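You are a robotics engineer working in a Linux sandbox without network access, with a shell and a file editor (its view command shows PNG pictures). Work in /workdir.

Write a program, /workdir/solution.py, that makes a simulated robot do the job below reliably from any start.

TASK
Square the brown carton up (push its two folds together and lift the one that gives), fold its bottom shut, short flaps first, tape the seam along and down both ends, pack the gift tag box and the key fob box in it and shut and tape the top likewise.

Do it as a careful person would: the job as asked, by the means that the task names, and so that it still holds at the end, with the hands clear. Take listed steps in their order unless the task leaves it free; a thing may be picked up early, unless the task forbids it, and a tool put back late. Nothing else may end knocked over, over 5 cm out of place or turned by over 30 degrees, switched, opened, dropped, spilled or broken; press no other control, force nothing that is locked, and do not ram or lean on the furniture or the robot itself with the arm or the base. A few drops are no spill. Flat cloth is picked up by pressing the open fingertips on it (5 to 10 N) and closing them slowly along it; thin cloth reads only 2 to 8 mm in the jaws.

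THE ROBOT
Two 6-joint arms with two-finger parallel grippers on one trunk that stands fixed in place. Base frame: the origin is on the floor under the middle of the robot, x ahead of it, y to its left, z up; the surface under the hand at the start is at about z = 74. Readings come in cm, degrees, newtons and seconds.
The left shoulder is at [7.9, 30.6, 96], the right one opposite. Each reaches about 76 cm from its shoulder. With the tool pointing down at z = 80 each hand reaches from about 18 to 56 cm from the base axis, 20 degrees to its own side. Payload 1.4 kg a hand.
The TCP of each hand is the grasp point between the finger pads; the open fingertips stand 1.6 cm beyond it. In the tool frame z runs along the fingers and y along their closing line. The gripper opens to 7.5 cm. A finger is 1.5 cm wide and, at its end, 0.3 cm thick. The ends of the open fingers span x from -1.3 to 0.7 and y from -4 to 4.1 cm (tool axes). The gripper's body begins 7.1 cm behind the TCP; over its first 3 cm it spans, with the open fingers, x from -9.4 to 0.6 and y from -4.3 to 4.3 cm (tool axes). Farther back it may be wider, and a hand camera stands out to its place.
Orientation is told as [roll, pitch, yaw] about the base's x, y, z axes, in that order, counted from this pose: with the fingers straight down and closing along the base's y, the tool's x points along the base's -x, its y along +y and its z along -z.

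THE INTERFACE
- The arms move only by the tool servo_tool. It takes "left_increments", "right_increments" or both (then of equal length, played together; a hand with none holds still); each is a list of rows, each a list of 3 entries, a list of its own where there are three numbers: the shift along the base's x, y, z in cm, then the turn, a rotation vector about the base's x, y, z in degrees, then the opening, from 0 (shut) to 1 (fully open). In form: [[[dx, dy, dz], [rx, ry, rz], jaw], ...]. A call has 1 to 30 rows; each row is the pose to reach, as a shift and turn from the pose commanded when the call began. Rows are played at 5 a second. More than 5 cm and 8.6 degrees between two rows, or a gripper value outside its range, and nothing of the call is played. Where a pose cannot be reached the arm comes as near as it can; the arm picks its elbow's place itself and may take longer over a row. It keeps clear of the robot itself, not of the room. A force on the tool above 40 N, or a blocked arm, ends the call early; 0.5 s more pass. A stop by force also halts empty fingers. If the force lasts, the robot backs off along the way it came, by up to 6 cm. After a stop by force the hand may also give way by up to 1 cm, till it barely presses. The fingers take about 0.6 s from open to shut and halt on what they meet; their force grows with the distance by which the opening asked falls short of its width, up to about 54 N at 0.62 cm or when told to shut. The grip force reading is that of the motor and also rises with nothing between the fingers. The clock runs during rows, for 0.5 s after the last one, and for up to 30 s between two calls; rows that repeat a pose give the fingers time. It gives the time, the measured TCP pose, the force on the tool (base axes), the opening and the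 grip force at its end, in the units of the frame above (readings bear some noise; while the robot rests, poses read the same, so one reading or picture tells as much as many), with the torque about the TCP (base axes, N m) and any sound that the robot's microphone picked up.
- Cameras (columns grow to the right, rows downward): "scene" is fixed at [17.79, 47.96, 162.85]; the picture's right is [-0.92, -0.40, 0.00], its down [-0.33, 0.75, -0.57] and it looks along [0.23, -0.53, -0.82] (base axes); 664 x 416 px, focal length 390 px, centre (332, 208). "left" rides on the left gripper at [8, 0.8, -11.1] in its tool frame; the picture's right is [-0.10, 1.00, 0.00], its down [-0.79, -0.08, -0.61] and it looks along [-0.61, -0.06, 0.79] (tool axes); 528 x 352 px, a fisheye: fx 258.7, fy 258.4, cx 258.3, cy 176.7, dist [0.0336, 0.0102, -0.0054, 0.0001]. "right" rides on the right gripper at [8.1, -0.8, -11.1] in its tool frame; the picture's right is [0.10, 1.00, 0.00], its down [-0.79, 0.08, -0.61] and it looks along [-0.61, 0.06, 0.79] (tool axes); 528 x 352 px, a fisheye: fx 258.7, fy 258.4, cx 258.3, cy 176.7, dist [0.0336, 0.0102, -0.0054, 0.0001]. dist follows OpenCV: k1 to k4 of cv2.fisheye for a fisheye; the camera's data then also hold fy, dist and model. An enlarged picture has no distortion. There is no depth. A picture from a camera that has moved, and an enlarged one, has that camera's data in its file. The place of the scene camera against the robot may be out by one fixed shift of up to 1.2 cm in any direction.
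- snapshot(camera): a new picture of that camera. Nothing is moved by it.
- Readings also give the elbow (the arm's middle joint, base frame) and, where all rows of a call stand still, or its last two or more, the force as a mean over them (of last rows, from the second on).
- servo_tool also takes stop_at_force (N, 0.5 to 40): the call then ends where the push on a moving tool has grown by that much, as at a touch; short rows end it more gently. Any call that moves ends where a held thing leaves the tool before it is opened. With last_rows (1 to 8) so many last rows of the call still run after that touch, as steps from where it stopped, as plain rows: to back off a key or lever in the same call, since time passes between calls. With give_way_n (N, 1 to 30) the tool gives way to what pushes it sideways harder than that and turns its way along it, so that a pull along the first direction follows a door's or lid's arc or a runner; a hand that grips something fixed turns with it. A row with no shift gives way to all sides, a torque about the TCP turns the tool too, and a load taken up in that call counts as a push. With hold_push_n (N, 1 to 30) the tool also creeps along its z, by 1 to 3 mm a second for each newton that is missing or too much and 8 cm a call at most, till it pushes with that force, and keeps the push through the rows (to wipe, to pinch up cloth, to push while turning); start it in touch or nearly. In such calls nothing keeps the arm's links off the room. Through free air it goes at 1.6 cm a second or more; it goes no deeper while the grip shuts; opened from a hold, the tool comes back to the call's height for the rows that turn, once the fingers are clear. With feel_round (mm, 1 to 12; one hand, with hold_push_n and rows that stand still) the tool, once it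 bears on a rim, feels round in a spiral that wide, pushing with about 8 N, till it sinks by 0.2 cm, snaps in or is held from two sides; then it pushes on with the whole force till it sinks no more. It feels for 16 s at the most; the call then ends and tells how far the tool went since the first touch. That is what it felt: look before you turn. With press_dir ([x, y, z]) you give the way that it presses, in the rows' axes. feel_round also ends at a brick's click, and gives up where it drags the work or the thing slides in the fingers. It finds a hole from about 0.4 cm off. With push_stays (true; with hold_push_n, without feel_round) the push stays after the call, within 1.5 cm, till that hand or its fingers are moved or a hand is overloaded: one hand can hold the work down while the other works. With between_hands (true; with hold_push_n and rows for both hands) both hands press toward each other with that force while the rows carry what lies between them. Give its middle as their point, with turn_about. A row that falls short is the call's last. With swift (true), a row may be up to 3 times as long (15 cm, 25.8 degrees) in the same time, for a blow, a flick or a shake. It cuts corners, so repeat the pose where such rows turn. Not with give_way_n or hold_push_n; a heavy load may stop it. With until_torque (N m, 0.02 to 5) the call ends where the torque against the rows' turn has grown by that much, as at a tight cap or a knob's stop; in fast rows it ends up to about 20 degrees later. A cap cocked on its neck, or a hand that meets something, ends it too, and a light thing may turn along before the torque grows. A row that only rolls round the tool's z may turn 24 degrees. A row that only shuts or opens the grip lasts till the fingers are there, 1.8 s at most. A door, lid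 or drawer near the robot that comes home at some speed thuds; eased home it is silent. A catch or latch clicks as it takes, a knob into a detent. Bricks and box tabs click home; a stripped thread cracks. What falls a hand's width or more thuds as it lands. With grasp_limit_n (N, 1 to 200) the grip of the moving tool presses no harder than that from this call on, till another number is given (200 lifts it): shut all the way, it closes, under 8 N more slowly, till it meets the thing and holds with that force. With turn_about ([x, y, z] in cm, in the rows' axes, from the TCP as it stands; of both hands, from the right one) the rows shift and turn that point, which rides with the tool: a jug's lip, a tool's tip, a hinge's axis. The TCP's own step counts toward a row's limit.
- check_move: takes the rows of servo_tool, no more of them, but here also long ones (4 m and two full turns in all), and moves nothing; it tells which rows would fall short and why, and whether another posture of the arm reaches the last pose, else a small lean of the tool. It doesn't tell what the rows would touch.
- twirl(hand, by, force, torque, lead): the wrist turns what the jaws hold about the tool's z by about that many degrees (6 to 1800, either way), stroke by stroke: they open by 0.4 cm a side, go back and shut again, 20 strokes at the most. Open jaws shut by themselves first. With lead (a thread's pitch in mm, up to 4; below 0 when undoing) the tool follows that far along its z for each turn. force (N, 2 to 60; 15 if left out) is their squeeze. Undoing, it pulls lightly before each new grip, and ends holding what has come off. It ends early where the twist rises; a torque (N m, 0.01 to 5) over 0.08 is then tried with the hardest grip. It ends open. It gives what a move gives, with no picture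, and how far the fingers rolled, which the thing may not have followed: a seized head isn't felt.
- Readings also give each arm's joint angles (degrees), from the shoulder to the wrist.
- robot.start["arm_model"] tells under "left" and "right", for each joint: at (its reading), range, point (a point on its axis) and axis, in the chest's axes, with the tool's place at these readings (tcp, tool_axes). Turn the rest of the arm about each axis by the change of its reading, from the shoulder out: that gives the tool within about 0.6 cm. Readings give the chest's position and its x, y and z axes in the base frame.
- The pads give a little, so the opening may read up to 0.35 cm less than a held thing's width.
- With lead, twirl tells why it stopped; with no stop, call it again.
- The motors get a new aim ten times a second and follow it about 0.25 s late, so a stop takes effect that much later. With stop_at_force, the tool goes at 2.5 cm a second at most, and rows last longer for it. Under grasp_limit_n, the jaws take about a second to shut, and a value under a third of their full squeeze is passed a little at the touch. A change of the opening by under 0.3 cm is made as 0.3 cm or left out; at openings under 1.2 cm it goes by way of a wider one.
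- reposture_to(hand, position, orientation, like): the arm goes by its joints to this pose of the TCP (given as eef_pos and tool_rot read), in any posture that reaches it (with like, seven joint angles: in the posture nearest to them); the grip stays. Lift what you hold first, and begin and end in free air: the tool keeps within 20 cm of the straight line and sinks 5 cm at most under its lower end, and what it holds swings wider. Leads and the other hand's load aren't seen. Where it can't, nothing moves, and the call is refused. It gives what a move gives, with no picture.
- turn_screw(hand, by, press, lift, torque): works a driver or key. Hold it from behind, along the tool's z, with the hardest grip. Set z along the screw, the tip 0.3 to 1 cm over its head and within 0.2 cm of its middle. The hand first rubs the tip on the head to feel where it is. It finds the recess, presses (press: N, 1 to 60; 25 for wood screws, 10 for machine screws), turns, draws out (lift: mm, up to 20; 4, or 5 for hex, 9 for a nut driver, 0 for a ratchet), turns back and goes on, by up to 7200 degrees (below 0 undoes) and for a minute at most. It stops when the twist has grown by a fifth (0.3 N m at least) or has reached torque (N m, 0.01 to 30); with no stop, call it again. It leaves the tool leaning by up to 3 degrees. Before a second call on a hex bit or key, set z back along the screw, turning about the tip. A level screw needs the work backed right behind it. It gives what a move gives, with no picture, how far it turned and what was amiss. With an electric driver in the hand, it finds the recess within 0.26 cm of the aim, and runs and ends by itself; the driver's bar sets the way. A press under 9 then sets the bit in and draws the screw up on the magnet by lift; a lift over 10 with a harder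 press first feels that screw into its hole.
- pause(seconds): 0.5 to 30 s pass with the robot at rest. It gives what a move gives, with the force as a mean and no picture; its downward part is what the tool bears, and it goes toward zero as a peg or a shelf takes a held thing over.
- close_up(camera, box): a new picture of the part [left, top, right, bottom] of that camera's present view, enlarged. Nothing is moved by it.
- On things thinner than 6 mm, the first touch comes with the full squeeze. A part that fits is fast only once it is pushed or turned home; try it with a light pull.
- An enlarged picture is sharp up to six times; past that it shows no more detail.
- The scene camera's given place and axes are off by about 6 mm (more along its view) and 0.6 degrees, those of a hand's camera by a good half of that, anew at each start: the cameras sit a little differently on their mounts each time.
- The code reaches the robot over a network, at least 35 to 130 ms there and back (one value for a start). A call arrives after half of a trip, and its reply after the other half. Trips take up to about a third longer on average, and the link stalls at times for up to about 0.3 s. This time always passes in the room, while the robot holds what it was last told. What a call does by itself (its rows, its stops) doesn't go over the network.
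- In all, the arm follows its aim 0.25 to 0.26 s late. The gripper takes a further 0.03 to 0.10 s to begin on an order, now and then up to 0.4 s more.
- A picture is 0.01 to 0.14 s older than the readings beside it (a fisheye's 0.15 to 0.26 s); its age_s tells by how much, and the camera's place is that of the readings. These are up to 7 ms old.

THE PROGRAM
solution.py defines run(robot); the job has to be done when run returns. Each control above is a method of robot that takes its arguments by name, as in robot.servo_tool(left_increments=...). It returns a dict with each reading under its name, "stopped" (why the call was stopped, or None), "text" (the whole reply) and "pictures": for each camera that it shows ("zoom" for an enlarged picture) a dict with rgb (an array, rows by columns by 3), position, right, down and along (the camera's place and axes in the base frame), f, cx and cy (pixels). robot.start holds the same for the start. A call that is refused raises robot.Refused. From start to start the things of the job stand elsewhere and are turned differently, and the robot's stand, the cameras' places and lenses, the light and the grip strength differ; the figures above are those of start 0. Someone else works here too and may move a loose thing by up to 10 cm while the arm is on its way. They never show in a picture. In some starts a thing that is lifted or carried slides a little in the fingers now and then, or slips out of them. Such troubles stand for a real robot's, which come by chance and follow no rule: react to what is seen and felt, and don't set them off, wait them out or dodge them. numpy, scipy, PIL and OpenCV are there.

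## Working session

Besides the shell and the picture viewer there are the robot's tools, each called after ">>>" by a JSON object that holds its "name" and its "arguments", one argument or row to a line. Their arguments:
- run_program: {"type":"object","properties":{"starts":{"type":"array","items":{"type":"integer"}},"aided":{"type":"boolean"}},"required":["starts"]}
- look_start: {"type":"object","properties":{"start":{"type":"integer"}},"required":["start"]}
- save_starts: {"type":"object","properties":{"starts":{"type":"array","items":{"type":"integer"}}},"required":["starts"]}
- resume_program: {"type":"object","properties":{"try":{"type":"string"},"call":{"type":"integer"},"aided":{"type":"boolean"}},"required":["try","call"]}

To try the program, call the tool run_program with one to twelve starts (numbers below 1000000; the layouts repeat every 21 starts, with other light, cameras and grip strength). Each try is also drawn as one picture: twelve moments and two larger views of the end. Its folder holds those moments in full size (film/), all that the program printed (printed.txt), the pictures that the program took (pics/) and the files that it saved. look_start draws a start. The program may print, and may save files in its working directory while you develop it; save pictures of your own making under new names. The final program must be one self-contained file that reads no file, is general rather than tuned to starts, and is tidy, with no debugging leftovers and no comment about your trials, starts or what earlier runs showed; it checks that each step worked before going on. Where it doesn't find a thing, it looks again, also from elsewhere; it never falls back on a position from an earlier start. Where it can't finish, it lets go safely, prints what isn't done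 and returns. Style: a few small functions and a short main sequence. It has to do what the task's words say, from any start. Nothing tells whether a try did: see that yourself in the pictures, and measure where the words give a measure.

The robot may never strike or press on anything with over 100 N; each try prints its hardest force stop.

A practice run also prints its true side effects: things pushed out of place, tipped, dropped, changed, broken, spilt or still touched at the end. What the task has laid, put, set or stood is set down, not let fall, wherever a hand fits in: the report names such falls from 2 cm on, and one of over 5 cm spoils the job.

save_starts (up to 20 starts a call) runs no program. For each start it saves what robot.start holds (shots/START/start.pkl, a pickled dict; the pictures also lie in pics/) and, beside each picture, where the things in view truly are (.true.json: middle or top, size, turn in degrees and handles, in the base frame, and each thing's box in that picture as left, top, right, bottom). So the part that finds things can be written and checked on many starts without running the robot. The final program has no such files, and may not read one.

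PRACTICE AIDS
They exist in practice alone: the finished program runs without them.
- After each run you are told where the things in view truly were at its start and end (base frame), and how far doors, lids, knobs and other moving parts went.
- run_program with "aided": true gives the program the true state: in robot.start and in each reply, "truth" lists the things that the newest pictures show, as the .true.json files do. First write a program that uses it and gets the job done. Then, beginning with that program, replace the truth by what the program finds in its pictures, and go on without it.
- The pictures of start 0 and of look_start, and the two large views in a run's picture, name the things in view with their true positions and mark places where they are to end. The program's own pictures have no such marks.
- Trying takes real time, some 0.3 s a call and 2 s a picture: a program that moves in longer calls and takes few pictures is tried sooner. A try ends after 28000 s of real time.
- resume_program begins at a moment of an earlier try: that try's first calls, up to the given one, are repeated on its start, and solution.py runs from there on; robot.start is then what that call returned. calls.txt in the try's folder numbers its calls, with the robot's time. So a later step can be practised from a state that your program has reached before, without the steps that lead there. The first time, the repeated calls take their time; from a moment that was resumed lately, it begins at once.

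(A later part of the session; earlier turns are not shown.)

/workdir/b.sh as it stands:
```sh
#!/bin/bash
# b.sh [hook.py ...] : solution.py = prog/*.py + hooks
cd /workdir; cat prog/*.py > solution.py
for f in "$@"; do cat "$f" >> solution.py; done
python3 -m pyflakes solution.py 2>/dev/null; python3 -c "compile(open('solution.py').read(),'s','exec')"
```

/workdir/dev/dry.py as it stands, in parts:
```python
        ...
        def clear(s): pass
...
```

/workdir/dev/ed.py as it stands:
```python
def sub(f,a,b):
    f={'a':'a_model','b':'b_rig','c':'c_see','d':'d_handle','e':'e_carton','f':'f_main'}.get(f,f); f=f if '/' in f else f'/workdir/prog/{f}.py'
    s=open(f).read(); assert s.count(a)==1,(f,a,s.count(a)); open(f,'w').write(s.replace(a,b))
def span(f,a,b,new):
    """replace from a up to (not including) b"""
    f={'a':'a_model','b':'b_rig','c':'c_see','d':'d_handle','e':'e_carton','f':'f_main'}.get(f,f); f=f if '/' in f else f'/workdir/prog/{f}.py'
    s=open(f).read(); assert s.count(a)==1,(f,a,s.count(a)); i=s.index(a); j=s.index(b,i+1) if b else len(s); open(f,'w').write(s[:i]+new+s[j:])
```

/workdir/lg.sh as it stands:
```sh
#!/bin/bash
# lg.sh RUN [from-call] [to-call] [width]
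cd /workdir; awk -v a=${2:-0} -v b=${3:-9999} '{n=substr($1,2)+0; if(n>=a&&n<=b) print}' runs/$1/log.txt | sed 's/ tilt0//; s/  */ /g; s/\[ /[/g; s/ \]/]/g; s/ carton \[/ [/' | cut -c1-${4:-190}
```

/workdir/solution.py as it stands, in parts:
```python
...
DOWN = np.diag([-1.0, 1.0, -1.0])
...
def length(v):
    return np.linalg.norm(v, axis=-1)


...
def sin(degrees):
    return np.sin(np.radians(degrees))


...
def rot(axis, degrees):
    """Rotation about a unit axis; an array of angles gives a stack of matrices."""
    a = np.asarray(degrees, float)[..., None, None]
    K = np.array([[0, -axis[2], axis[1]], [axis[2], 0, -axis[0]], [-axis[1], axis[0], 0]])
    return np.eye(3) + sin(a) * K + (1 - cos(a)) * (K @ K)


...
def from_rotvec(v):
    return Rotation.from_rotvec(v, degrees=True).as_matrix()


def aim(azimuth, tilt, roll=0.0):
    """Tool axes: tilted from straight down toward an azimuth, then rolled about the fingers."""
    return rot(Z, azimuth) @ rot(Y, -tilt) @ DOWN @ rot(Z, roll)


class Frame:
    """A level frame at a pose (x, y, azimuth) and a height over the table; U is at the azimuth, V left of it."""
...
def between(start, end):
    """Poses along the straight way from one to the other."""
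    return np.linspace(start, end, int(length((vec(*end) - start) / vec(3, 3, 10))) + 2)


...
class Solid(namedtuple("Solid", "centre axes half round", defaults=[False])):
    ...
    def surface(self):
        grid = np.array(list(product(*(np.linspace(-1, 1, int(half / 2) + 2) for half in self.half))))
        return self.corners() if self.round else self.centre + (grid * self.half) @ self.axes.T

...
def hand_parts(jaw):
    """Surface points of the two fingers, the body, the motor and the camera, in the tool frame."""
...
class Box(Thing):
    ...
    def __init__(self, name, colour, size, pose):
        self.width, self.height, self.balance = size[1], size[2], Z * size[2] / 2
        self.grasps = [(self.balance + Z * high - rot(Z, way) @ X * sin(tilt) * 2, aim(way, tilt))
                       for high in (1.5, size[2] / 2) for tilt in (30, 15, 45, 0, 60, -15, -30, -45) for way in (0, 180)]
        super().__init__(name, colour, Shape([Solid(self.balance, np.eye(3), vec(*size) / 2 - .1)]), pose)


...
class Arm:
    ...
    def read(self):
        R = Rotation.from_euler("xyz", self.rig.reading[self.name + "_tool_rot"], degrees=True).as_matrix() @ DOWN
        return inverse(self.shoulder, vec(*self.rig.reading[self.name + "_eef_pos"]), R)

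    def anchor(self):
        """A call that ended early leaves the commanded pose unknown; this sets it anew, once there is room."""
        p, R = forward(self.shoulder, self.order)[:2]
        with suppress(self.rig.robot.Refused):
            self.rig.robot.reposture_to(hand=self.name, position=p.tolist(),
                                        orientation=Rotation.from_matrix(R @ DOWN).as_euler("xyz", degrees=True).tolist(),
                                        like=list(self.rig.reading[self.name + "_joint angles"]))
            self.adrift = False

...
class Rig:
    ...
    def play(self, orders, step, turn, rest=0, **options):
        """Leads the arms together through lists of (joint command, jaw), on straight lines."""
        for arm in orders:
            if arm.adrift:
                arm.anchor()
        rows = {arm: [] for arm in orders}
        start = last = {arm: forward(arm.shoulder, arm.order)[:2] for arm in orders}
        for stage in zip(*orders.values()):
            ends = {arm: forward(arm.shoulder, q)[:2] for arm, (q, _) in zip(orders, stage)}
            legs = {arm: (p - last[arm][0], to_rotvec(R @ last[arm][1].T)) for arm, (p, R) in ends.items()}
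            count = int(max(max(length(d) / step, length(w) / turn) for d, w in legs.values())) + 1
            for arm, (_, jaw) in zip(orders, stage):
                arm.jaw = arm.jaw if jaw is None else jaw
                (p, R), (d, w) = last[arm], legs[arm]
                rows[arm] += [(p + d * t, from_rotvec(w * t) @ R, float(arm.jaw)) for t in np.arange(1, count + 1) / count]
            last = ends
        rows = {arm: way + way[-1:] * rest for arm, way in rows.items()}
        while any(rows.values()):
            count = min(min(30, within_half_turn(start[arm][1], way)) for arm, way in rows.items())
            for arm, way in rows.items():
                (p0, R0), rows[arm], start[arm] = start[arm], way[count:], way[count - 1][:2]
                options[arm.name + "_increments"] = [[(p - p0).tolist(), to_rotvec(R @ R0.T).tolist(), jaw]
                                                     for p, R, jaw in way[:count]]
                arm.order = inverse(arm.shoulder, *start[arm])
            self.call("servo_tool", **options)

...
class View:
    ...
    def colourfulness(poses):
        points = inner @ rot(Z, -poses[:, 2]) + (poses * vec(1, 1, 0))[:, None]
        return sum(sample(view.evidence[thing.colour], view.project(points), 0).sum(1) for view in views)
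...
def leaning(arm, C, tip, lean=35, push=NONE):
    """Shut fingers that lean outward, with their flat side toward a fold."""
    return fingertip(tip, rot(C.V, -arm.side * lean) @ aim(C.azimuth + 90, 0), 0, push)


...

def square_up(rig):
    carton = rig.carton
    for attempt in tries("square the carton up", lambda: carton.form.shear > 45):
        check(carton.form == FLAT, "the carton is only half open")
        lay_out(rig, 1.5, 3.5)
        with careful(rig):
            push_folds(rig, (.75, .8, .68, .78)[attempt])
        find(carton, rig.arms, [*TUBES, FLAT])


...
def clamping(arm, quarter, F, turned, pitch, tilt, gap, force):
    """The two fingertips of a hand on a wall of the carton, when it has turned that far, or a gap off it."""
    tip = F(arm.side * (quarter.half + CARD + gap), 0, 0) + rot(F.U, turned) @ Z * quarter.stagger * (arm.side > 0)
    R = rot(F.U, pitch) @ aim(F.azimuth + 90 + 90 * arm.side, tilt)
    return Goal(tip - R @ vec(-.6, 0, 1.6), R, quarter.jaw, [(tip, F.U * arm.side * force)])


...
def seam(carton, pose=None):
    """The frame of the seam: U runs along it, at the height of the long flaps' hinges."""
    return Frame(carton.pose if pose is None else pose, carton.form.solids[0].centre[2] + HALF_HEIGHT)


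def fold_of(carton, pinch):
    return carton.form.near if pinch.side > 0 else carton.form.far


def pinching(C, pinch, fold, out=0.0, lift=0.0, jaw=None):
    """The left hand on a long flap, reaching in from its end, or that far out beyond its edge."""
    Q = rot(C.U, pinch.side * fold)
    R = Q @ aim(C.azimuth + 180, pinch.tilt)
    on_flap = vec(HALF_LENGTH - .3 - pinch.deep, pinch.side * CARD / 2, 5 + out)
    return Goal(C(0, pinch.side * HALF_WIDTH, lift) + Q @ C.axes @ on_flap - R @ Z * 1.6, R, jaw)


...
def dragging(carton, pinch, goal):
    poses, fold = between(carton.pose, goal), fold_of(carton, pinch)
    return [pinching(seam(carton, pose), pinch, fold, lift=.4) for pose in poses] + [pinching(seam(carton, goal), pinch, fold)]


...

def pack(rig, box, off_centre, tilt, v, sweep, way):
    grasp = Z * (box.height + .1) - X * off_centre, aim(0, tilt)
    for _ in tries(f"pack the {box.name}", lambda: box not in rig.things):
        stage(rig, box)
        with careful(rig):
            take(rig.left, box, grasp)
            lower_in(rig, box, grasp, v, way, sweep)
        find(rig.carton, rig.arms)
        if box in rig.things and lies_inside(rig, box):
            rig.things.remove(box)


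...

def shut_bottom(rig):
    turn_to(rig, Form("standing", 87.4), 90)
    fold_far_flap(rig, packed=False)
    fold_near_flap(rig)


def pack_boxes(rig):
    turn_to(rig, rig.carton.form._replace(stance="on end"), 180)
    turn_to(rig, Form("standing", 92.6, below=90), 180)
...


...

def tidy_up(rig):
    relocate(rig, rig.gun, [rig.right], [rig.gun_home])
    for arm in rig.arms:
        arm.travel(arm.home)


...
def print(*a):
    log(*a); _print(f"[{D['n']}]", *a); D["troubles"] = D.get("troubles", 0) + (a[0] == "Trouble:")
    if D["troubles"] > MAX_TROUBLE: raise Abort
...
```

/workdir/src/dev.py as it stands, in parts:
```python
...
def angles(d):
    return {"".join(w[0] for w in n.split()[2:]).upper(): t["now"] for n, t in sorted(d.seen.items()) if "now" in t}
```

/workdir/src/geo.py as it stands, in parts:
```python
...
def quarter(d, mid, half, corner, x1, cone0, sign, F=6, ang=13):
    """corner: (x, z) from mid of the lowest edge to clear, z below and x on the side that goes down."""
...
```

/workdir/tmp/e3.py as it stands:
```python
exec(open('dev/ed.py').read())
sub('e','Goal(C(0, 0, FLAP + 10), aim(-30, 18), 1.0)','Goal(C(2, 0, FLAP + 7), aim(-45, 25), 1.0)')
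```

>>> {"name": "run_program", "arguments": {
  "starts": [4,5,1,11,9,16],
  "aided": true
}}

```text
start 4: the program ran to its end; ended at 941 s after 483 calls; force stops 0; side effects: order tags was dropped, not set down; gift tag box was let fall 21 cm into its place; picture: runs/131_start4/film.png
truly, at the start (base frame, cm): brown carton middle [46.0, -15.9, 74.2], turned -81.0 degrees; gift tag box middle [52.9, 2.1, 77.7], turned -98.0 degrees; brown carton inside top [41.6, -16.5, 81.8], turned -81.0 degrees; key fob box middle [57.4, 15.0, 77.0], turned 171.0 degrees; brown carton left bottom flap middle [37.1, -13.7, 74.8], turned to 0.0 degrees (shut 90.0, open 0.0); brown carton front bottom flap middle [37.2, -17.2, 74.2], turned to 0.0 degrees (shut 90.0, open 0.0); brown carton back bottom flap middle [39.5, -32.0, 75.1], turned to 0.0 degrees (shut 90.0, open 0.0); brown carton left wall middle [45.5, -12.4, 74.8], turned to 2.0 degrees (shut 90.0, open 0.0); brown carton back wall middle [48.2, -30.7, 75.1], turned to 178.0 degrees (shut 90.0, open 0.0); brown carton left top flap middle [53.9, -11.1, 74.8], turned to 0.0 degrees (shut 90.0, open 0.0); brown carton front top flap middle [54.8, -14.5, 74.2], turned to 0.0 degrees (shut 90.0, open 0.0); brown carton back top flap middle [57.0, -29.3, 75.1], turned to 0.0 degrees (shut 90.0, open 0.0)
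truly, at the end (base frame, cm): brown carton middle [35.1, -2.3, 79.2], turned 91.0 degrees; gift tag box middle [44.0, -5.9, 78.4], turned -89.0 degrees; key fob box middle [42.1, 1.0, 77.1], turned 93.0 degrees; brown carton left top flap middle [42.9, -13.0, 87.7], turned to 1.3 degrees (shut 90.0, open 0.0); brown carton right top flap middle [42.6, 9.3, 87.7], turned to -0.0 degrees (shut 90.0, open 0.0); brown carton front top flap middle [35.1, -2.3, 88.1], turned to 0.1 degrees (shut 90.0, open 0.0); brown carton left wall middle [42.9, -13.1, 79.2], turned to 87.6 degrees (shut 90.0, open 0.0); brown carton right wall middle [42.6, 9.3, 79.2], turned to 87.6 degrees (shut 90.0, open 0.0); brown carton back top flap middle [50.4, -1.5, 88.1], turned to 0.7 degrees (shut 90.0, open 0.0); brown carton left bottom flap middle [42.7, -9.3, 74.5], turned to 89.7 degrees (shut 90.0, open 0.0); brown carton front bottom flap middle [38.9, -2.2, 74.2], turned to 90.0 degrees (shut 90.0, open 0.0)
truly, parts that move: brown carton left bottom flap turns from 90 (shut) to 0 (open) degrees: 0 at the start, 0 to 167.5 on the way, 89.7 at the end; brown carton front bottom flap turns from 90 (shut) to 0 (open) degrees: 0 at the start, -0.6 to 90.4 on the way, 90 at the end; brown carton back bottom flap turns from 90 (shut) to 0 (open) degrees: 0 at the start, -2.4 to 90.5 on the way, 90 at the end; brown carton left wall turns from 90 (shut) to 0 (open) degrees: 2 at the start, 2 to 135 on the way, 87.6 at the end; brown carton back wall turns from 90 (shut) to 0 (open) degrees: 178 at the start, 45 to 178 on the way, 92.3 at the end; brown carton left top flap turns from 90 (shut) to 0 (open) degrees: 0 at the start, 0 to 2.7 on the way, 1.3 at the end; brown carton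 front top flap turns from 90 (shut) to 0 (open) degrees: 0 at the start, -1.3 to 1.8 on the way, 0.1 at the end; brown carton back top flap turns from 90 (shut) to 0 (open) degrees: 0 at the start, -0.8 to 3.6 on the way, 0.7 at the end
[431] Trouble: test drop
[466] Trouble: the key fob box doesn't go in
[467] Trouble: the left arm has no free way to [ 30.  -0. 103.]
[483] Not done: packing the boxes, folding the top shut, taping the top

start 5: the program ran to its end; ended at 1097 s after 574 calls; force stops 0; side effects: none; picture: runs/131_start5/film.png
truly, at the start (base frame, cm): gift tag box middle [51.6, -2.6, 77.7], turned 21.0 degrees; brown carton inside top [52.7, -24.6, 81.8], turned -117.0 degrees; key fob box middle [54.5, 11.8, 77.0], turned -142.0 degrees; brown carton back bottom flap middle [42.0, -36.0, 75.1], turned to 0.0 degrees (shut 90.0, open 0.0); brown carton right bottom flap middle [40.8, -39.3, 74.4], turned to -0.0 degrees (shut 90.0, open 0.0); brown carton front bottom flap middle [48.8, -22.6, 74.2], turned to 0.0 degrees (shut 90.0, open 0.0); brown carton left bottom flap middle [50.7, -19.7, 74.8], turned to 0.0 degrees (shut 90.0, open 0.0); brown carton back wall middle [49.9, -40.0, 75.1], turned to 178.0 degrees (shut 90.0, open 0.0); brown carton left wall middle [58.3, -23.5, 74.8], turned to 2.0 degrees (shut 90.0, open 0.0); brown carton back top flap middle [57.9, -44.0, 75.1], turned to 0.0 degrees (shut 90.0, open 0.0); brown carton front top flap middle [64.6, -30.6, 74.2], turned to 0.0 degrees (shut 90.0, open 0.0); brown carton left top flap middle [65.9, -27.3, 74.8], turned to 0.0 degrees (shut 90.0, open 0.0)
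truly, at the end (base frame, cm): brown carton middle [42.5, -10.5, 79.2], turned 160.0 degrees; brown carton front top flap middle [43.8, -6.9, 84.3], turned to 90.1 degrees (shut 90.0, open 0.0); brown carton right top flap middle [38.1, -0.7, 83.6], turned to 95.0 degrees (shut 90.0, open 0.0); brown carton right wall middle [34.6, 0.6, 79.2], turned to 89.2 degrees (shut 90.0, open 0.0); brown carton back top flap middle [46.3, 0.4, 84.3], turned to 90.3 degrees (shut 90.0, open 0.0); brown carton left top flap middle [52.0, -5.8, 83.9], turned to 90.0 degrees (shut 90.0, open 0.0); brown carton back wall middle [47.6, 4.0, 79.2], turned to 90.8 degrees (shut 90.0, open 0.0)
truly, parts that move: brown carton back bottom flap turns from 90 (shut) to 0 (open) degrees: 0 at the start, -1.5 to 90.5 on the way, 90 at the end; brown carton right bottom flap turns from 90 (shut) to 0 (open) degrees: -0 at the start, -0 to 166.5 on the way, 91 at the end; brown carton front bottom flap turns from 90 (shut) to 0 (open) degrees: 0 at the start, -0.5 to 90.4 on the way, 90 at the end; brown carton left bottom flap turns from 90 (shut) to 0 (open) degrees: 0 at the start, 0 to 166.8 on the way, 89.7 at the end; brown carton back wall turns from 90 (shut) to 0 (open) degrees: 178 at the start, 45 to 178 on the way, 90.8 at the end; brown carton left wall turns from 90 (shut) to 0 (open) degrees: 2 at the start, 2 to 135 on the way, 89.2 at the end; brown carton back top flap turns from 90 (shut) to 0 (open) degrees: 0 at the start, -1.1 to 90.3 on the way, 90.3 at the end; brown carton front top flap turns from 90 (shut) to 0 (open) degrees: 0 at the start, -0.7 to 90.3 on the way, 90.1 at the end
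[410] Trouble: test drop
[574] Done.

start 1: the program ran to its end; ended at 1118 s after 605 calls; force stops 0; side effects: none; picture: runs/131_start1/film.png
truly, at the start (base frame, cm): brown carton middle [44.4, -16.6, 74.2], turned -104.0 degrees; gift tag box middle [51.8, 1.7, 77.7], turned 69.0 degrees; brown carton inside top [40.1, -15.5, 81.8], turned -104.0 degrees; key fob box middle [52.6, 12.9, 77.0], turned -109.0 degrees; brown carton right bottom flap middle [31.8, -32.5, 74.4], turned to -0.0 degrees (shut 90.0, open 0.0); brown carton back bottom flap middle [32.2, -29.0, 75.1], turned to 0.0 degrees (shut 90.0, open 0.0); brown carton back wall middle [40.8, -31.1, 75.1], turned to 178.0 degrees (shut 90.0, open 0.0); blue tape gun middle [47.1, -56.3, 76.9], turned 0.0 degrees; brown carton back top flap middle [49.5, -33.2, 75.1], turned to 0.0 degrees (shut 90.0, open 0.0); brown carton front bottom flap middle [35.8, -14.5, 74.2], turned to 0.0 degrees (shut 90.0, open 0.0)
truly, at the end (base frame, cm): brown carton middle [41.8, -9.6, 79.2], turned 160.0 degrees; brown carton front top flap middle [43.2, -6.0, 84.3], turned to 90.2 degrees (shut 90.0, open 0.0); brown carton right top flap middle [37.5, 0.3, 83.6], turned to 95.5 degrees (shut 90.0, open 0.0); brown carton right wall middle [33.9, 1.6, 79.2], turned to 89.2 degrees (shut 90.0, open 0.0); brown carton back top flap middle [45.7, 1.4, 84.3], turned to 90.3 degrees (shut 90.0, open 0.0); brown carton left top flap middle [51.3, -4.9, 83.9], turned to 90.0 degrees (shut 90.0, open 0.0); brown carton back wall middle [47.0, 4.9, 79.2], turned to 90.8 degrees (shut 90.0, open 0.0)
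truly, parts that move: brown carton right bottom flap turns from 90 (shut) to 0 (open) degrees: -0 at the start, -0 to 167 on the way, 91.1 at the end; brown carton back bottom flap turns from 90 (shut) to 0 (open) degrees: 0 at the start, -3 to 90.5 on the way, 90 at the end; brown carton back wall turns from 90 (shut) to 0 (open) degrees: 178 at the start, 45 to 178 on the way, 90.8 at the end; brown carton back top flap turns from 90 (shut) to 0 (open) degrees: 0 at the start, -1.2 to 90.3 on the way, 90.3 at the end; brown carton front bottom flap turns from 90 (shut) to 0 (open) degrees: 0 at the start, -1.7 to 90.4 on the way, 90 at the end; brown carton left bottom flap turns from 90 (shut) to 0 (open) degrees: 0 at the start, 0 to 168.1 on the way, 89.7 at the end; brown carton left wall turns from 90 (shut) to 0 (open) degrees: 2 at the start, 2 to 135 on the way, 89.2 at the end; brown carton left top flap turns from 90 (shut) to 0 (open) degrees: 0 at the start, 0 to 99.1 on the way, 90 at the end
[402] Trouble: the gift tag box isn't in the fingers
[441] Trouble: test drop
[605] Done.

start 11: the program ran to its end; ended at 1094 s after 574 calls; force stops 0; side effects: order fobs was dropped, not set down; key fob box was let fall 21 cm into its place; picture: runs/131_start11/film.png
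truly, at the start (base frame, cm): brown carton middle [45.8, -21.6, 74.2], turned -86.0 degrees; gift tag box middle [51.4, -4.2, 77.7], turned -108.0 degrees; brown carton inside top [41.4, -21.9, 81.8], turned -86.0 degrees; key fob box middle [52.7, 10.5, 77.0], turned 145.0 degrees; brown carton left bottom flap middle [37.1, -18.7, 74.8], turned to 0.0 degrees (shut 90.0, open 0.0); brown carton front bottom flap middle [37.0, -22.2, 74.2], turned to 0.0 degrees (shut 90.0, open 0.0); brown carton left wall middle [45.6, -18.1, 74.8], turned to 2.0 degrees (shut 90.0, open 0.0); brown carton back bottom flap middle [38.0, -37.2, 75.1], turned to 0.0 degrees (shut 90.0, open 0.0); brown carton back wall middle [46.9, -36.5, 75.1], turned to 178.0 degrees (shut 90.0, open 0.0); brown carton left top flap middle [54.0, -17.5, 74.8], turned to 0.0 degrees (shut 90.0, open 0.0); brown carton front top flap middle [54.7, -21.0, 74.2], turned to 0.0 degrees (shut 90.0, open 0.0); brown carton back top flap middle [55.7, -35.9, 75.1], turned to 0.0 degrees (shut 90.0, open 0.0)
truly, at the end (base frame, cm): brown carton middle [42.5, -10.1, 79.2], turned 161.0 degrees; brown carton front top flap middle [43.7, -6.5, 84.3], turned to 90.1 degrees (shut 90.0, open 0.0); brown carton right top flap middle [37.9, -0.4, 83.5], turned to 95.5 degrees (shut 90.0, open 0.0); brown carton right wall middle [34.3, 0.8, 79.2], turned to 89.2 degrees (shut 90.0, open 0.0); brown carton back top flap middle [46.0, 0.9, 84.3], turned to 90.3 degrees (shut 90.0, open 0.0); brown carton left top flap middle [51.8, -5.2, 83.9], turned to 90.0 degrees (shut 90.0, open 0.0); brown carton back wall middle [47.2, 4.5, 79.2], turned to 90.8 degrees (shut 90.0, open 0.0)
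truly, parts that move: brown carton left bottom flap turns from 90 (shut) to 0 (open) degrees: 0 at the start, 0 to 167.5 on the way, 89.7 at the end; brown carton front bottom flap turns from 90 (shut) to 0 (open) degrees: 0 at the start, 0 to 90.4 on the way, 90 at the end; brown carton left wall turns from 90 (shut) to 0 (open) degrees: 2 at the start, 2 to 135 on the way, 89.2 at the end; brown carton back bottom flap turns from 90 (shut) to 0 (open) degrees: 0 at the start, -2.4 to 90.5 on the way, 90 at the end; brown carton back wall turns from 90 (shut) to 0 (open) degrees: 178 at the start, 45 to 178 on the way, 90.8 at the end; brown carton left top flap turns from 90 (shut) to 0 (open) degrees: 0 at the start, 0 to 93.7 on the way, 90 at the end; brown carton front top flap turns from 90 (shut) to 0 (open) degrees: 0 at the start, -1.8 to 90.3 on the way, 90.1 at the end; brown carton back top flap turns from 90 (shut) to 0 (open) degrees: 0 at the start, -2.1 to 90.4 on the way, 90.3 at the end
[441] Trouble: test drop
[574] Done.

start 9: the program ran to its end; ended at 1077 s after 565 calls; force stops 0; side effects: order fobs was dropped, not set down; key fob box was let fall 11 cm into its place; picture: runs/131_start9/film.png
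truly, at the start (base frame, cm): brown carton middle [49.3, -11.2, 74.2], turned -78.0 degrees; gift tag box middle [54.9, 7.3, 77.7], turned 107.0 degrees; brown carton inside top [45.0, -12.1, 81.8], turned -78.0 degrees; key fob box middle [53.9, 21.0, 77.0], turned 62.0 degrees; brown carton front bottom flap middle [40.6, -13.0, 74.2], turned to 0.0 degrees (shut 90.0, open 0.0); brown carton left bottom flap middle [40.3, -9.5, 74.8], turned to 0.0 degrees (shut 90.0, open 0.0); brown carton back bottom flap middle [43.7, -27.7, 75.1], turned to 0.0 degrees (shut 90.0, open 0.0); brown carton left wall middle [48.6, -7.7, 74.8], turned to 2.0 degrees (shut 90.0, open 0.0); brown carton back wall middle [52.4, -25.8, 75.1], turned to 178.0 degrees (shut 90.0, open 0.0); brown carton left top flap middle [56.9, -6.0, 74.8], turned to 0.0 degrees (shut 90.0, open 0.0); brown carton front top flap middle [58.0, -9.4, 74.2], turned to 0.0 degrees (shut 90.0, open 0.0); brown carton back top flap middle [61.1, -24.0, 75.1], turned to 0.0 degrees (shut 90.0, open 0.0)
truly, at the end (base frame, cm): brown carton middle [42.3, -9.8, 79.2], turned 159.0 degrees; brown carton front top flap middle [43.7, -6.2, 84.3], turned to 90.1 degrees (shut 90.0, open 0.0); brown carton right top flap middle [38.1, 0.1, 83.6], turned to 95.0 degrees (shut 90.0, open 0.0); brown carton right wall middle [34.6, 1.5, 79.2], turned to 89.2 degrees (shut 90.0, open 0.0); brown carton back top flap middle [46.3, 1.0, 84.3], turned to 90.3 degrees (shut 90.0, open 0.0); brown carton back wall middle [47.7, 4.6, 79.2], turned to 90.8 degrees (shut 90.0, open 0.0)
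truly, parts that move: brown carton front bottom flap turns from 90 (shut) to 0 (open) degrees: 0 at the start, -0.8 to 90.4 on the way, 90 at the end; brown carton left bottom flap turns from 90 (shut) to 0 (open) degrees: 0 at the start, 0 to 167.6 on the way, 89.7 at the end; brown carton back bottom flap turns from 90 (shut) to 0 (open) degrees: 0 at the start, -2 to 90.5 on the way, 90 at the end; brown carton left wall turns from 90 (shut) to 0 (open) degrees: 2 at the start, 2 to 135 on the way, 89.2 at the end; brown carton back wall turns from 90 (shut) to 0 (open) degrees: 178 at the start, 45 to 178 on the way, 90.8 at the end; brown carton left top flap turns from 90 (shut) to 0 (open) degrees: 0 at the start, 0 to 96.4 on the way, 90 at the end; brown carton front top flap turns from 90 (shut) to 0 (open) degrees: 0 at the start, -0.8 to 90.3 on the way, 90.1 at the end; brown carton back top flap turns from 90 (shut) to 0 (open) degrees: 0 at the start, -0.9 to 90.4 on the way, 90.3 at the end
[433] Trouble: test drop
[565] Done.

start 16: the program ran to its end; ended at 1045 s after 553 calls; force stops 0; side effects: order tags was dropped, not set down; gift tag box was let fall 23 cm into its place; picture: runs/131_start16/film.png
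truly, at the start (base frame, cm): brown carton middle [39.5, -4.8, 74.2], turned -89.0 degrees; gift tag box middle [51.8, 11.9, 77.7], turned -81.0 degrees; brown carton inside top [35.0, -4.8, 81.8], turned -89.0 degrees; key fob box middle [34.3, 26.5, 77.0], turned -155.0 degrees; blue tape gun middle [43.1, -43.8, 76.9], turned 17.0 degrees; brown carton right bottom flap middle [31.2, -23.4, 74.4], turned to -0.0 degrees (shut 90.0, open 0.0); brown carton back bottom flap middle [30.7, -19.9, 75.1], turned to 0.0 degrees (shut 90.0, open 0.0); brown carton back wall middle [39.6, -19.8, 75.1], turned to 178.0 degrees (shut 90.0, open 0.0); brown carton back top flap middle [48.5, -19.7, 75.1], turned to 0.0 degrees (shut 90.0, open 0.0)
truly, at the end (base frame, cm): brown carton middle [35.2, -1.0, 79.2], turned 91.0 degrees; key fob box middle [43.1, 5.6, 77.2], turned -86.0 degrees; brown carton front top flap middle [35.1, -1.0, 88.1], turned to -1.5 degrees (shut 90.0, open 0.0); brown carton left top flap middle [43.0, -8.4, 85.9], turned to 59.1 degrees (shut 90.0, open 0.0); brown carton right top flap middle [42.8, 7.0, 85.0], turned to 73.8 degrees (shut 90.0, open 0.0); brown carton right wall middle [42.6, 10.7, 79.2], turned to 87.5 degrees (shut 90.0, open 0.0); brown carton left wall middle [43.2, -11.7, 79.2], turned to 87.5 degrees (shut 90.0, open 0.0); brown carton back top flap middle [50.6, 0.0, 88.1], turned to -0.8 degrees (shut 90.0, open 0.0); blue tape gun middle [42.2, -43.8, 76.9], turned 18.0 degrees
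truly, parts that move: brown carton right bottom flap turns from 90 (shut) to 0 (open) degrees: -0 at the start, -0 to 167.6 on the way, 89.7 at the end; brown carton back bottom flap turns from 90 (shut) to 0 (open) degrees: 0 at the start, -2.3 to 90.5 on the way, 90 at the end; brown carton back wall turns from 90 (shut) to 0 (open) degrees: 178 at the start, 45 to 178 on the way, 92.5 at the end; brown carton back top flap turns from 90 (shut) to 0 (open) degrees: 0 at the start, -2.1 to 1.8 on the way, -0.8 at the end; brown carton left bottom flap turns from 90 (shut) to 0 (open) degrees: 0 at the start, 0 to 167.1 on the way, 89.7 at the end; brown carton front bottom flap turns from 90 (shut) to 0 (open) degrees: 0 at the start, 0 to 90.4 on the way, 90 at the end; brown carton left wall turns from 90 (shut) to 0 (open) degrees: 2 at the start, 2 to 135 on the way, 87.5 at the end; brown carton left top flap turns from 90 (shut) to 0 (open) degrees: 0 at the start, 0 to 99.5 on the way, 59.1 at the end
[395] Trouble: test drop
[430] Trouble: the key fob box doesn't go in
[456] Trouble: a short flap has sprung up
[480] Trouble: a short flap has sprung up
[504] Trouble: a short flap has sprung up
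[528] Trouble: a short flap has sprung up
[536] Trouble: it didn't work to fold the short flaps and the far one
[553] Not done: folding the top shut, taping the top
```

```bash
cd /workdir && for s in 4 5 1 11 9 16; do echo == $s; grep -n -A14 "DROPPED" runs/131_start$s/log.txt | grep -E "DROPPED|inside|lower_in|Trouble" | cut -c1-230; done; ./lg.sh 131_start4 455 483 | cut -c1-150; ./lg.sh 131_start16 420 460 | cut -c1-150; ./lg.sh 131_start1 392 412 | cut -c1-150
```

```text
== 4
66:[431 812s] DROPPED gift 0 1.0
67-[431 812s] Trouble: test drop
69-[442 824s] inside True {'gift tag box': ([43.9, -3.8, 78.4], -92.0, 5), 'key fob box': ([60.2, 21.5, 77.0], 79.0, 0)}
74-[466 872s] Trouble: the key fob box doesn't go in
75-[467 874s] Trouble: the left arm has no free way to [ 30.  -0. 103.]
== 5
64:[410 761s] DROPPED gift 1 0.3
65-[410 761s] Trouble: test drop
67-[421 772s] inside True {'gift tag box': ([43.1, -4.3, 78.4], 92.0, 7), 'key fob box': ([60.0, 21.5, 77.0], -102.0, 0)}
== 1
70:[441 785s] DROPPED gift 1 0.6
71-[441 785s] Trouble: test drop
73-[452 797s] inside True {'gift tag box': ([42.2, -6.4, 78.5], 93.0, 0), 'key fob box': ([60.1, 21.6, 77.0], -99.0, 0)}
== 11
68:[441 818s] DROPPED key 0 1.0
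69-[441 818s] Trouble: test drop
71-[452 829s] inside True {'gift tag box': ([42.7, -8.6, 78.5], -88.0, 0), 'key fob box': ([42.1, -2.1, 77.0], 94.0, 87)}
== 9
67:[433 798s] DROPPED key 1 0.4
68-[433 798s] Trouble: test drop
70-[444 811s] inside True {'gift tag box': ([42.8, -8.2, 78.5], 89.0, 0), 'key fob box': ([41.7, -2.4, 77.1], 93.0, 86)}
== 16
61:[395 753s] DROPPED gift 0 0.82
62-[395 753s] Trouble: test drop
64-[406 765s] inside True {'gift tag box': ([42.9, -2.0, 77.2], -87.0, 87), 'key fob box': ([60.4, 21.2, 77.0], -102.0, 0)}
69-[430 815s] Trouble: the key fob box doesn't go in
71-[440 842s] inside True {'gift tag box': ([43.0, -2.6, 77.2], -87.0, 87), 'key fob box': ([43.0, 5.6, 77.2], -87.0, 90)}
74-[456 874s] Trouble: a short flap has sprung up
[458 851s] relocate<stage #47 76/1.00 d0.2 fob [43.1 20.9 -0.1] err [-0.1 0.2 -0.1] z77.0
[461 854s] confirm<take #48 75/1.00 d0.2 fob [43. 21. -0.] err [-0.2 0.3 -0.] z77.0
[466 872s] Trouble: the key fob box doesn't go in
[467 874s] Trouble: the left arm has no free way to [30. -0. 103.]
[473 918s] confirm<take #49 80/0.99 d0.6 gun [46.5 -46.6 -100.3] err [-0.5 -0. 0.7] z76.9 U
[481 936s] relocate<tidy_up #50 78/1.00 d0.7 gun [42.3 -55. -5.7] err [-0.8 -0.5 1.3] z76.9 U
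[483 941s] Not done: packing the boxes, folding the top shut, taping the top
[422 794s] relocate<stage #42 78/1.00 d0.5 fob [43.5 21.1 -0.2] err [-0.4 0.3 -0.2] z77.0
[425 797s] confirm<take #43 74/1.00 d0.0 fob [43.6 21.1 -0.1] err [-0.3 0.3 -0.1] z77.0
[430 815s] Trouble: the key fob box doesn't go in
[437 839s] find<pack #44 266/0.87 d0.2 st92,-4,2,-2 [42.9 -0.4 90.1] err [0.2 0.1 -0.4] z79.2 th88 FB90 BB90 LB90
[440 842s] inside True {'gift tag box': ([43.0, -2.6, 77.2], -87.0, 87), 'key fob box': ([43.0, 5.6, 77.2], -87.0, 90)}
[440 842s] ===== folding the top shut
[446 850s] confirm<fold_short_flaps #45 256/0.74 d0.6 st92,-6,0,-7 [42.6 0.1 89.8] err [-0.1 0.6 -0.7] z79.2 th88 FB90 BB90 LB90
[456 874s] Trouble: a short flap has sprung up
[397 712s] find<place_carton #38 277/0.89 d0.5 st93,-2,-2,-2 [42.4 -1.5 90.3] err [0.1 -0.2 -0.8] z79.2 th87 FB90 BB90 LB92
[400 716s] confirm<take #39 84/1.00 d0.2 tag [43.3 20.5 -0.4] err [-0.1 -0.2 -1.4] z77.7
[401 719s] MOVED gift tag box [43.4 20.7 181.] [43.1 28.2 181.] move2<take
[402 723s] Trouble: the gift tag box isn't in the fingers
[410 732s] find<pack #40 307/0.91 d0.1 st92,-2,2,-0 [42.3 -1.5 91.1] err [-0. -0.2 -0.] z79.2 th87 FB90 RB92 BB90 LB92
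```

```bash
cd /workdir && ./b.sh && awk 'length>120{print FILENAME": "FNR": "length": "$0}' prog/*.py | cut -c1-190; wc -l solution.py; grep -n -i -E "truth|open\(|start [0-9]|debug|trial" solution.py; python3 - <<'EOF'
import ast,re
s=open('/workdir/solution.py').read(); t=ast.parse(s)
names=[n.name for n in ast.walk(t) if isinstance(n,(ast.FunctionDef,ast.ClassDef))]
for n in t.body:
    if isinstance(n,ast.Assign):
        names+=[x.id for tg in n.targets for x in ast.walk(tg) if isinstance(x,ast.Name)]
print([n for n in names if len(re.findall(r'\b'+n+r'\b',s))<2])
print(sorted(((n.end_lineno-n.lineno+1,n.name) for n in ast.walk(t) if isinstance(n,ast.FunctionDef)),reverse=True)[:10])
EOF
```

```text
prog/a_model.py: 270: 121:                        for high in (1.5, size[2] / 2) for tilt in (30, 15, 45, 0, 60, -15, -30, -45) for way in (0, 180)]
prog/b_rig.py: 46: 122:                                         orientation=Rotation.from_matrix(R @ DOWN).as_euler("xyz", degrees=True).tolist(),
prog/b_rig.py: 87: 122:         load = [(solid.surface() - self.grasp[0]) @ self.grasp[1] for solid in self.held.form.solids] if self.held else []
prog/b_rig.py: 188: 123:                 rows[arm] += [(p + d * t, from_rotvec(w * t) @ R, float(arm.jaw)) for t in np.arange(1, count + 1) / count]
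prog/c_see.py: 155: 123:     score = np.concatenate([colourfulness(part) for part in np.array_split(poses, len(grid[0]))]) - length(offsets / spans)
prog/e_carton.py: 50: 122:         return leaning(arm, C, foot, left_lean, push - 2 * Z) if arm.side > 0 else leaning(arm, C, tip, right_lean, -push)
prog/e_carton.py: 109: 124:         stages = [(start, 4, 0), (start, 1, 0), *((pose, 0, 6.5) for pose in between(start, end)), (end, 0, 0), (end, 4, 0)]
prog/e_carton.py: 110: 123:         return [clamping(arm, quarter, Frame(pose, quarter.below + .5), 0, pitch, tilt, *stage) for pose, *stage in stages]
prog/e_carton.py: 200: 127:     return [pinching(seam(carton, pose), pinch, fold, lift=.4) for pose in poses] + [pinching(seam(carton, goal), pinch, fold)]
1538 solution.py
['run', '__call__']
[(25, 'run_tape'), (25, 'play'), (22, 'push_folds'), (21, 'solids'), (21, 'outline'), (18, 'lower_in'), (17, 'refine'), (17, 'fold_short_flaps'), (17, 'fold_far_flap'), (17, 'calibrate')]
```

```bash
cd /workdir && cat > tmp/e4.py <<'EOF'
exec(open('dev/ed.py').read())
sub('a','''        self.grasps = [(self.balance + Z * high - rot(Z, way) @ X * sin(tilt) * 2, aim(way, tilt))
                       for high in (1.5, size[2] / 2) for tilt in (30, 15, 45, 0, 60, -15, -30, -45) for way in (0, 180)]''',
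'''        choices = product((1.5, size[2] / 2), (30, 15, 45, 0, 60, -15, -30, -45), (0, 180))
        self.grasps = [(self.balance + Z * high - rot(Z, way) @ X * sin(tilt) * 2, aim(way, tilt))
                       for high, tilt, way in choices]''')
sub('b','''        with suppress(self.rig.robot.Refused):
            self.rig.robot.reposture_to(hand=self.name, position=p.tolist(),
                                        orientation=Rotation.from_matrix(R @ DOWN).as_euler("xyz", degrees=True).tolist(),
''','''        angles = Rotation.from_matrix(R @ DOWN).as_euler("xyz", degrees=True)
        with suppress(self.rig.robot.Refused):
            self.rig.robot.reposture_to(hand=self.name, position=p.tolist(), orientation=angles.tolist(),
''')
sub('b','''        load = [(solid.surface() - self.grasp[0]) @ self.grasp[1] for solid in self.held.form.solids] if self.held else []
        points = np.vstack(hand_parts(jaw) + load)''','''        load = self.held.form.solids if self.held else []
        points = np.vstack(hand_parts(jaw) + [(solid.surface() - self.grasp[0]) @ self.grasp[1] for solid in load])''')
sub('b','''                (p, R), (d, w) = last[arm], legs[arm]
                rows[arm] += [(p + d * t, from_rotvec(w * t) @ R, float(arm.jaw)) for t in np.arange(1, count + 1) / count]''',
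'''                (p, R), (d, w), shares = last[arm], legs[arm], np.arange(1, count + 1) / count
                rows[arm] += [(p + d * t, from_rotvec(w * t) @ R, float(arm.jaw)) for t in shares]''')
sub('c','''    score = np.concatenate([colourfulness(part) for part in np.array_split(poses, len(grid[0]))]) - length(offsets / spans)''',
'''    score = np.concatenate([colourfulness(part) for part in np.array_split(poses, len(grid[0]))])
    score = score - length(offsets / spans)''')
sub('e','''        return leaning(arm, C, foot, left_lean, push - 2 * Z) if arm.side > 0 else leaning(arm, C, tip, right_lean, -push)''',
'''        return leaning(arm, C, *((foot, left_lean, push - 2 * Z) if arm is rig.left else (tip, right_lean, -push)))''')
sub('e','''        stages = [(start, 4, 0), (start, 1, 0), *((pose, 0, 6.5) for pose in between(start, end)), (end, 0, 0), (end, 4, 0)]
        return [clamping(arm, quarter, Frame(pose, quarter.below + .5), 0, pitch, tilt, *stage) for pose, *stage in stages]''',
'''        squeezed = [(pose, 0, 6.5) for pose in between(start, end)]
        return [clamping(arm, quarter, Frame(pose, quarter.below + .5), 0, pitch, tilt, gap, force)
                for pose, gap, force in [(start, 4, 0), (start, 1, 0), *squeezed, (end, 0, 0), (end, 4, 0)]]''')
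sub('e','''    poses, fold = between(carton.pose, goal), fold_of(carton, pinch)
    return [pinching(seam(carton, pose), pinch, fold, lift=.4) for pose in poses] + [pinching(seam(carton, goal), pinch, fold)]''',
'''    stages = [(pose, .4) for pose in between(carton.pose, goal)] + [(goal, 0)]
    return [pinching(seam(carton, pose), pinch, fold_of(carton, pinch), lift=lift) for pose, lift in stages]''')
sub('e','''def square_up(rig):
''','''def square_up(rig):
    """Opens the flat carton into a tube; each attempt meets the right fold at another height."""
''')
sub('e','''def pack(rig, box, off_centre, tilt, v, sweep, way):
''','''def pack(rig, box, off_centre, tilt, v, sweep, way):
    """Puts the box across the carton, holding it off its centre so that the hand fits in as well."""
''')
sub('f','''def shut_bottom(rig):
''','''def shut_bottom(rig):
    """Stands the tube on its top flaps and folds the bottom ones in."""
''')
sub('f','''def pack_boxes(rig):
''','''def pack_boxes(rig):
    """Turns the carton onto its taped bottom and sets both boxes in its right half."""
''')
sub('f','''def tidy_up(rig):
''','''def tidy_up(rig):
    """Puts the tape gun back where it lay and takes the hands clear."""
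''')
EOF
python3 tmp/e4.py && ./b.sh && awk 'length>120' solution.py; tail -75 solution.py
```

```text
    for thing, spans in ((rig.carton, (12, 24, 42)), (rig.tags, (20, 25, 90)), (rig.fobs, (20, 25, 90))):
        thing.pose = next(rough_poses(thing, thing.form, views, spans))
    check(any(calibrate(rig, 3) > .6 for _ in range(3)), "the carton isn't to be seen")
    find(rig.gun, [rig.right], spans=(16, 18, 42))
    rig.gun_home = rig.gun.pose
    for box in (rig.tags, rig.fobs):
        find(box, [rig.left], spans=(11, 11, 90))
    rig.things = things


def set_boxes_aside(rig):
    """Puts each box in its waiting place; one that is in the other's way goes to a stopover first."""
    def is_aside(box):
        return near(box.pose, places[box], 2, 10)
    stopovers = [(x, y, azimuth) for x in (50, 44, 56) for y in (12, 6, 18) for azimuth in (0, 30, -30)]
    places = {rig.fobs: vec(60.5, 21.5, -12), rig.tags: vec(61, 12.5, -12)}
    for _ in tries("set the boxes aside", lambda: all(map(is_aside, places))):
        rig.travel({arm: arm.home for arm in rig.arms})
        box, other = sorted(places, key=lambda box: (is_aside(box), -room_for(rig, box, places[box])))
        if room_for(rig, box, places[box]) > .8 and plan_shift(rig, box, rig.arms, [places[box], *stopovers]):
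            relocate(rig, box, rig.arms, [places[box]], stopovers)
        else:
            relocate(rig, other, rig.arms, [STAGING], stopovers)


def make_room(rig):
    """Sets the boxes and the gun aside and lays the carton in the middle, where both arms calibrate on it."""
    set_boxes_aside(rig)
    lay_out(rig, 5, 90)
    check(any(calibrate(rig, 6) > .7 for _ in range(2)), "the arms can't be calibrated")
    find(rig.gun, [rig.right])
    relocate(rig, rig.gun, [rig.right], [GUN_REST])


def shut_bottom(rig):
    """Stands the tube on its top flaps and folds the bottom ones in."""
    turn_to(rig, Form("standing", 87.4), 90)
    fold_far_flap(rig, packed=False)
    fold_near_flap(rig)


def pack_boxes(rig):
    """Turns the carton onto its taped bottom and sets both boxes in its right half."""
    turn_to(rig, rig.carton.form._replace(stance="on end"), 180)
    turn_to(rig, Form("standing", 92.6, below=90), 180)
    pack(rig, rig.tags, 3.2, 4, 0, 0, [(-1.5, 22, 15, 10), (-3.5, 13, 10, 3), (-5.5, 7, 12, 0), (-7, 1.3, 12, 0)])
    pack(rig, rig.fobs, 2.8, 0, .6, 3, [(1.5, 22, 15, 10), (.8, 13, 10, 4), (.2, 7, 8, 2), (-.2, .9, 7, 0)])


def shut_top(rig):
    fold_far_flap(rig, packed=True)
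    fold_near_flap(rig)


def tidy_up(rig):
    """Puts the tape gun back where it lay and takes the hands clear."""
    relocate(rig, rig.gun, [rig.right], [rig.gun_home])
    for arm in rig.arms:
        arm.travel(arm.home)


STEPS = [("finding the things", find_things), ("making room", make_room), ("squaring the carton up", square_up),
         ("folding the bottom shut", shut_bottom), ("taping the bottom", tape_shut), ("packing the boxes", pack_boxes),
         ("folding the top shut", shut_top), ("taping the top", tape_shut)]


def run(robot):
    rig, left_to_do = Rig(robot), list(STEPS)
    with careful(rig):
        while left_to_do:
            left_to_do[0][1](rig)
            left_to_do.pop(0)
    with careful(rig):
        tidy_up(rig)
    print("Not done: " + ", ".join(name for name, _ in left_to_do) if left_to_do else "Done.")
```

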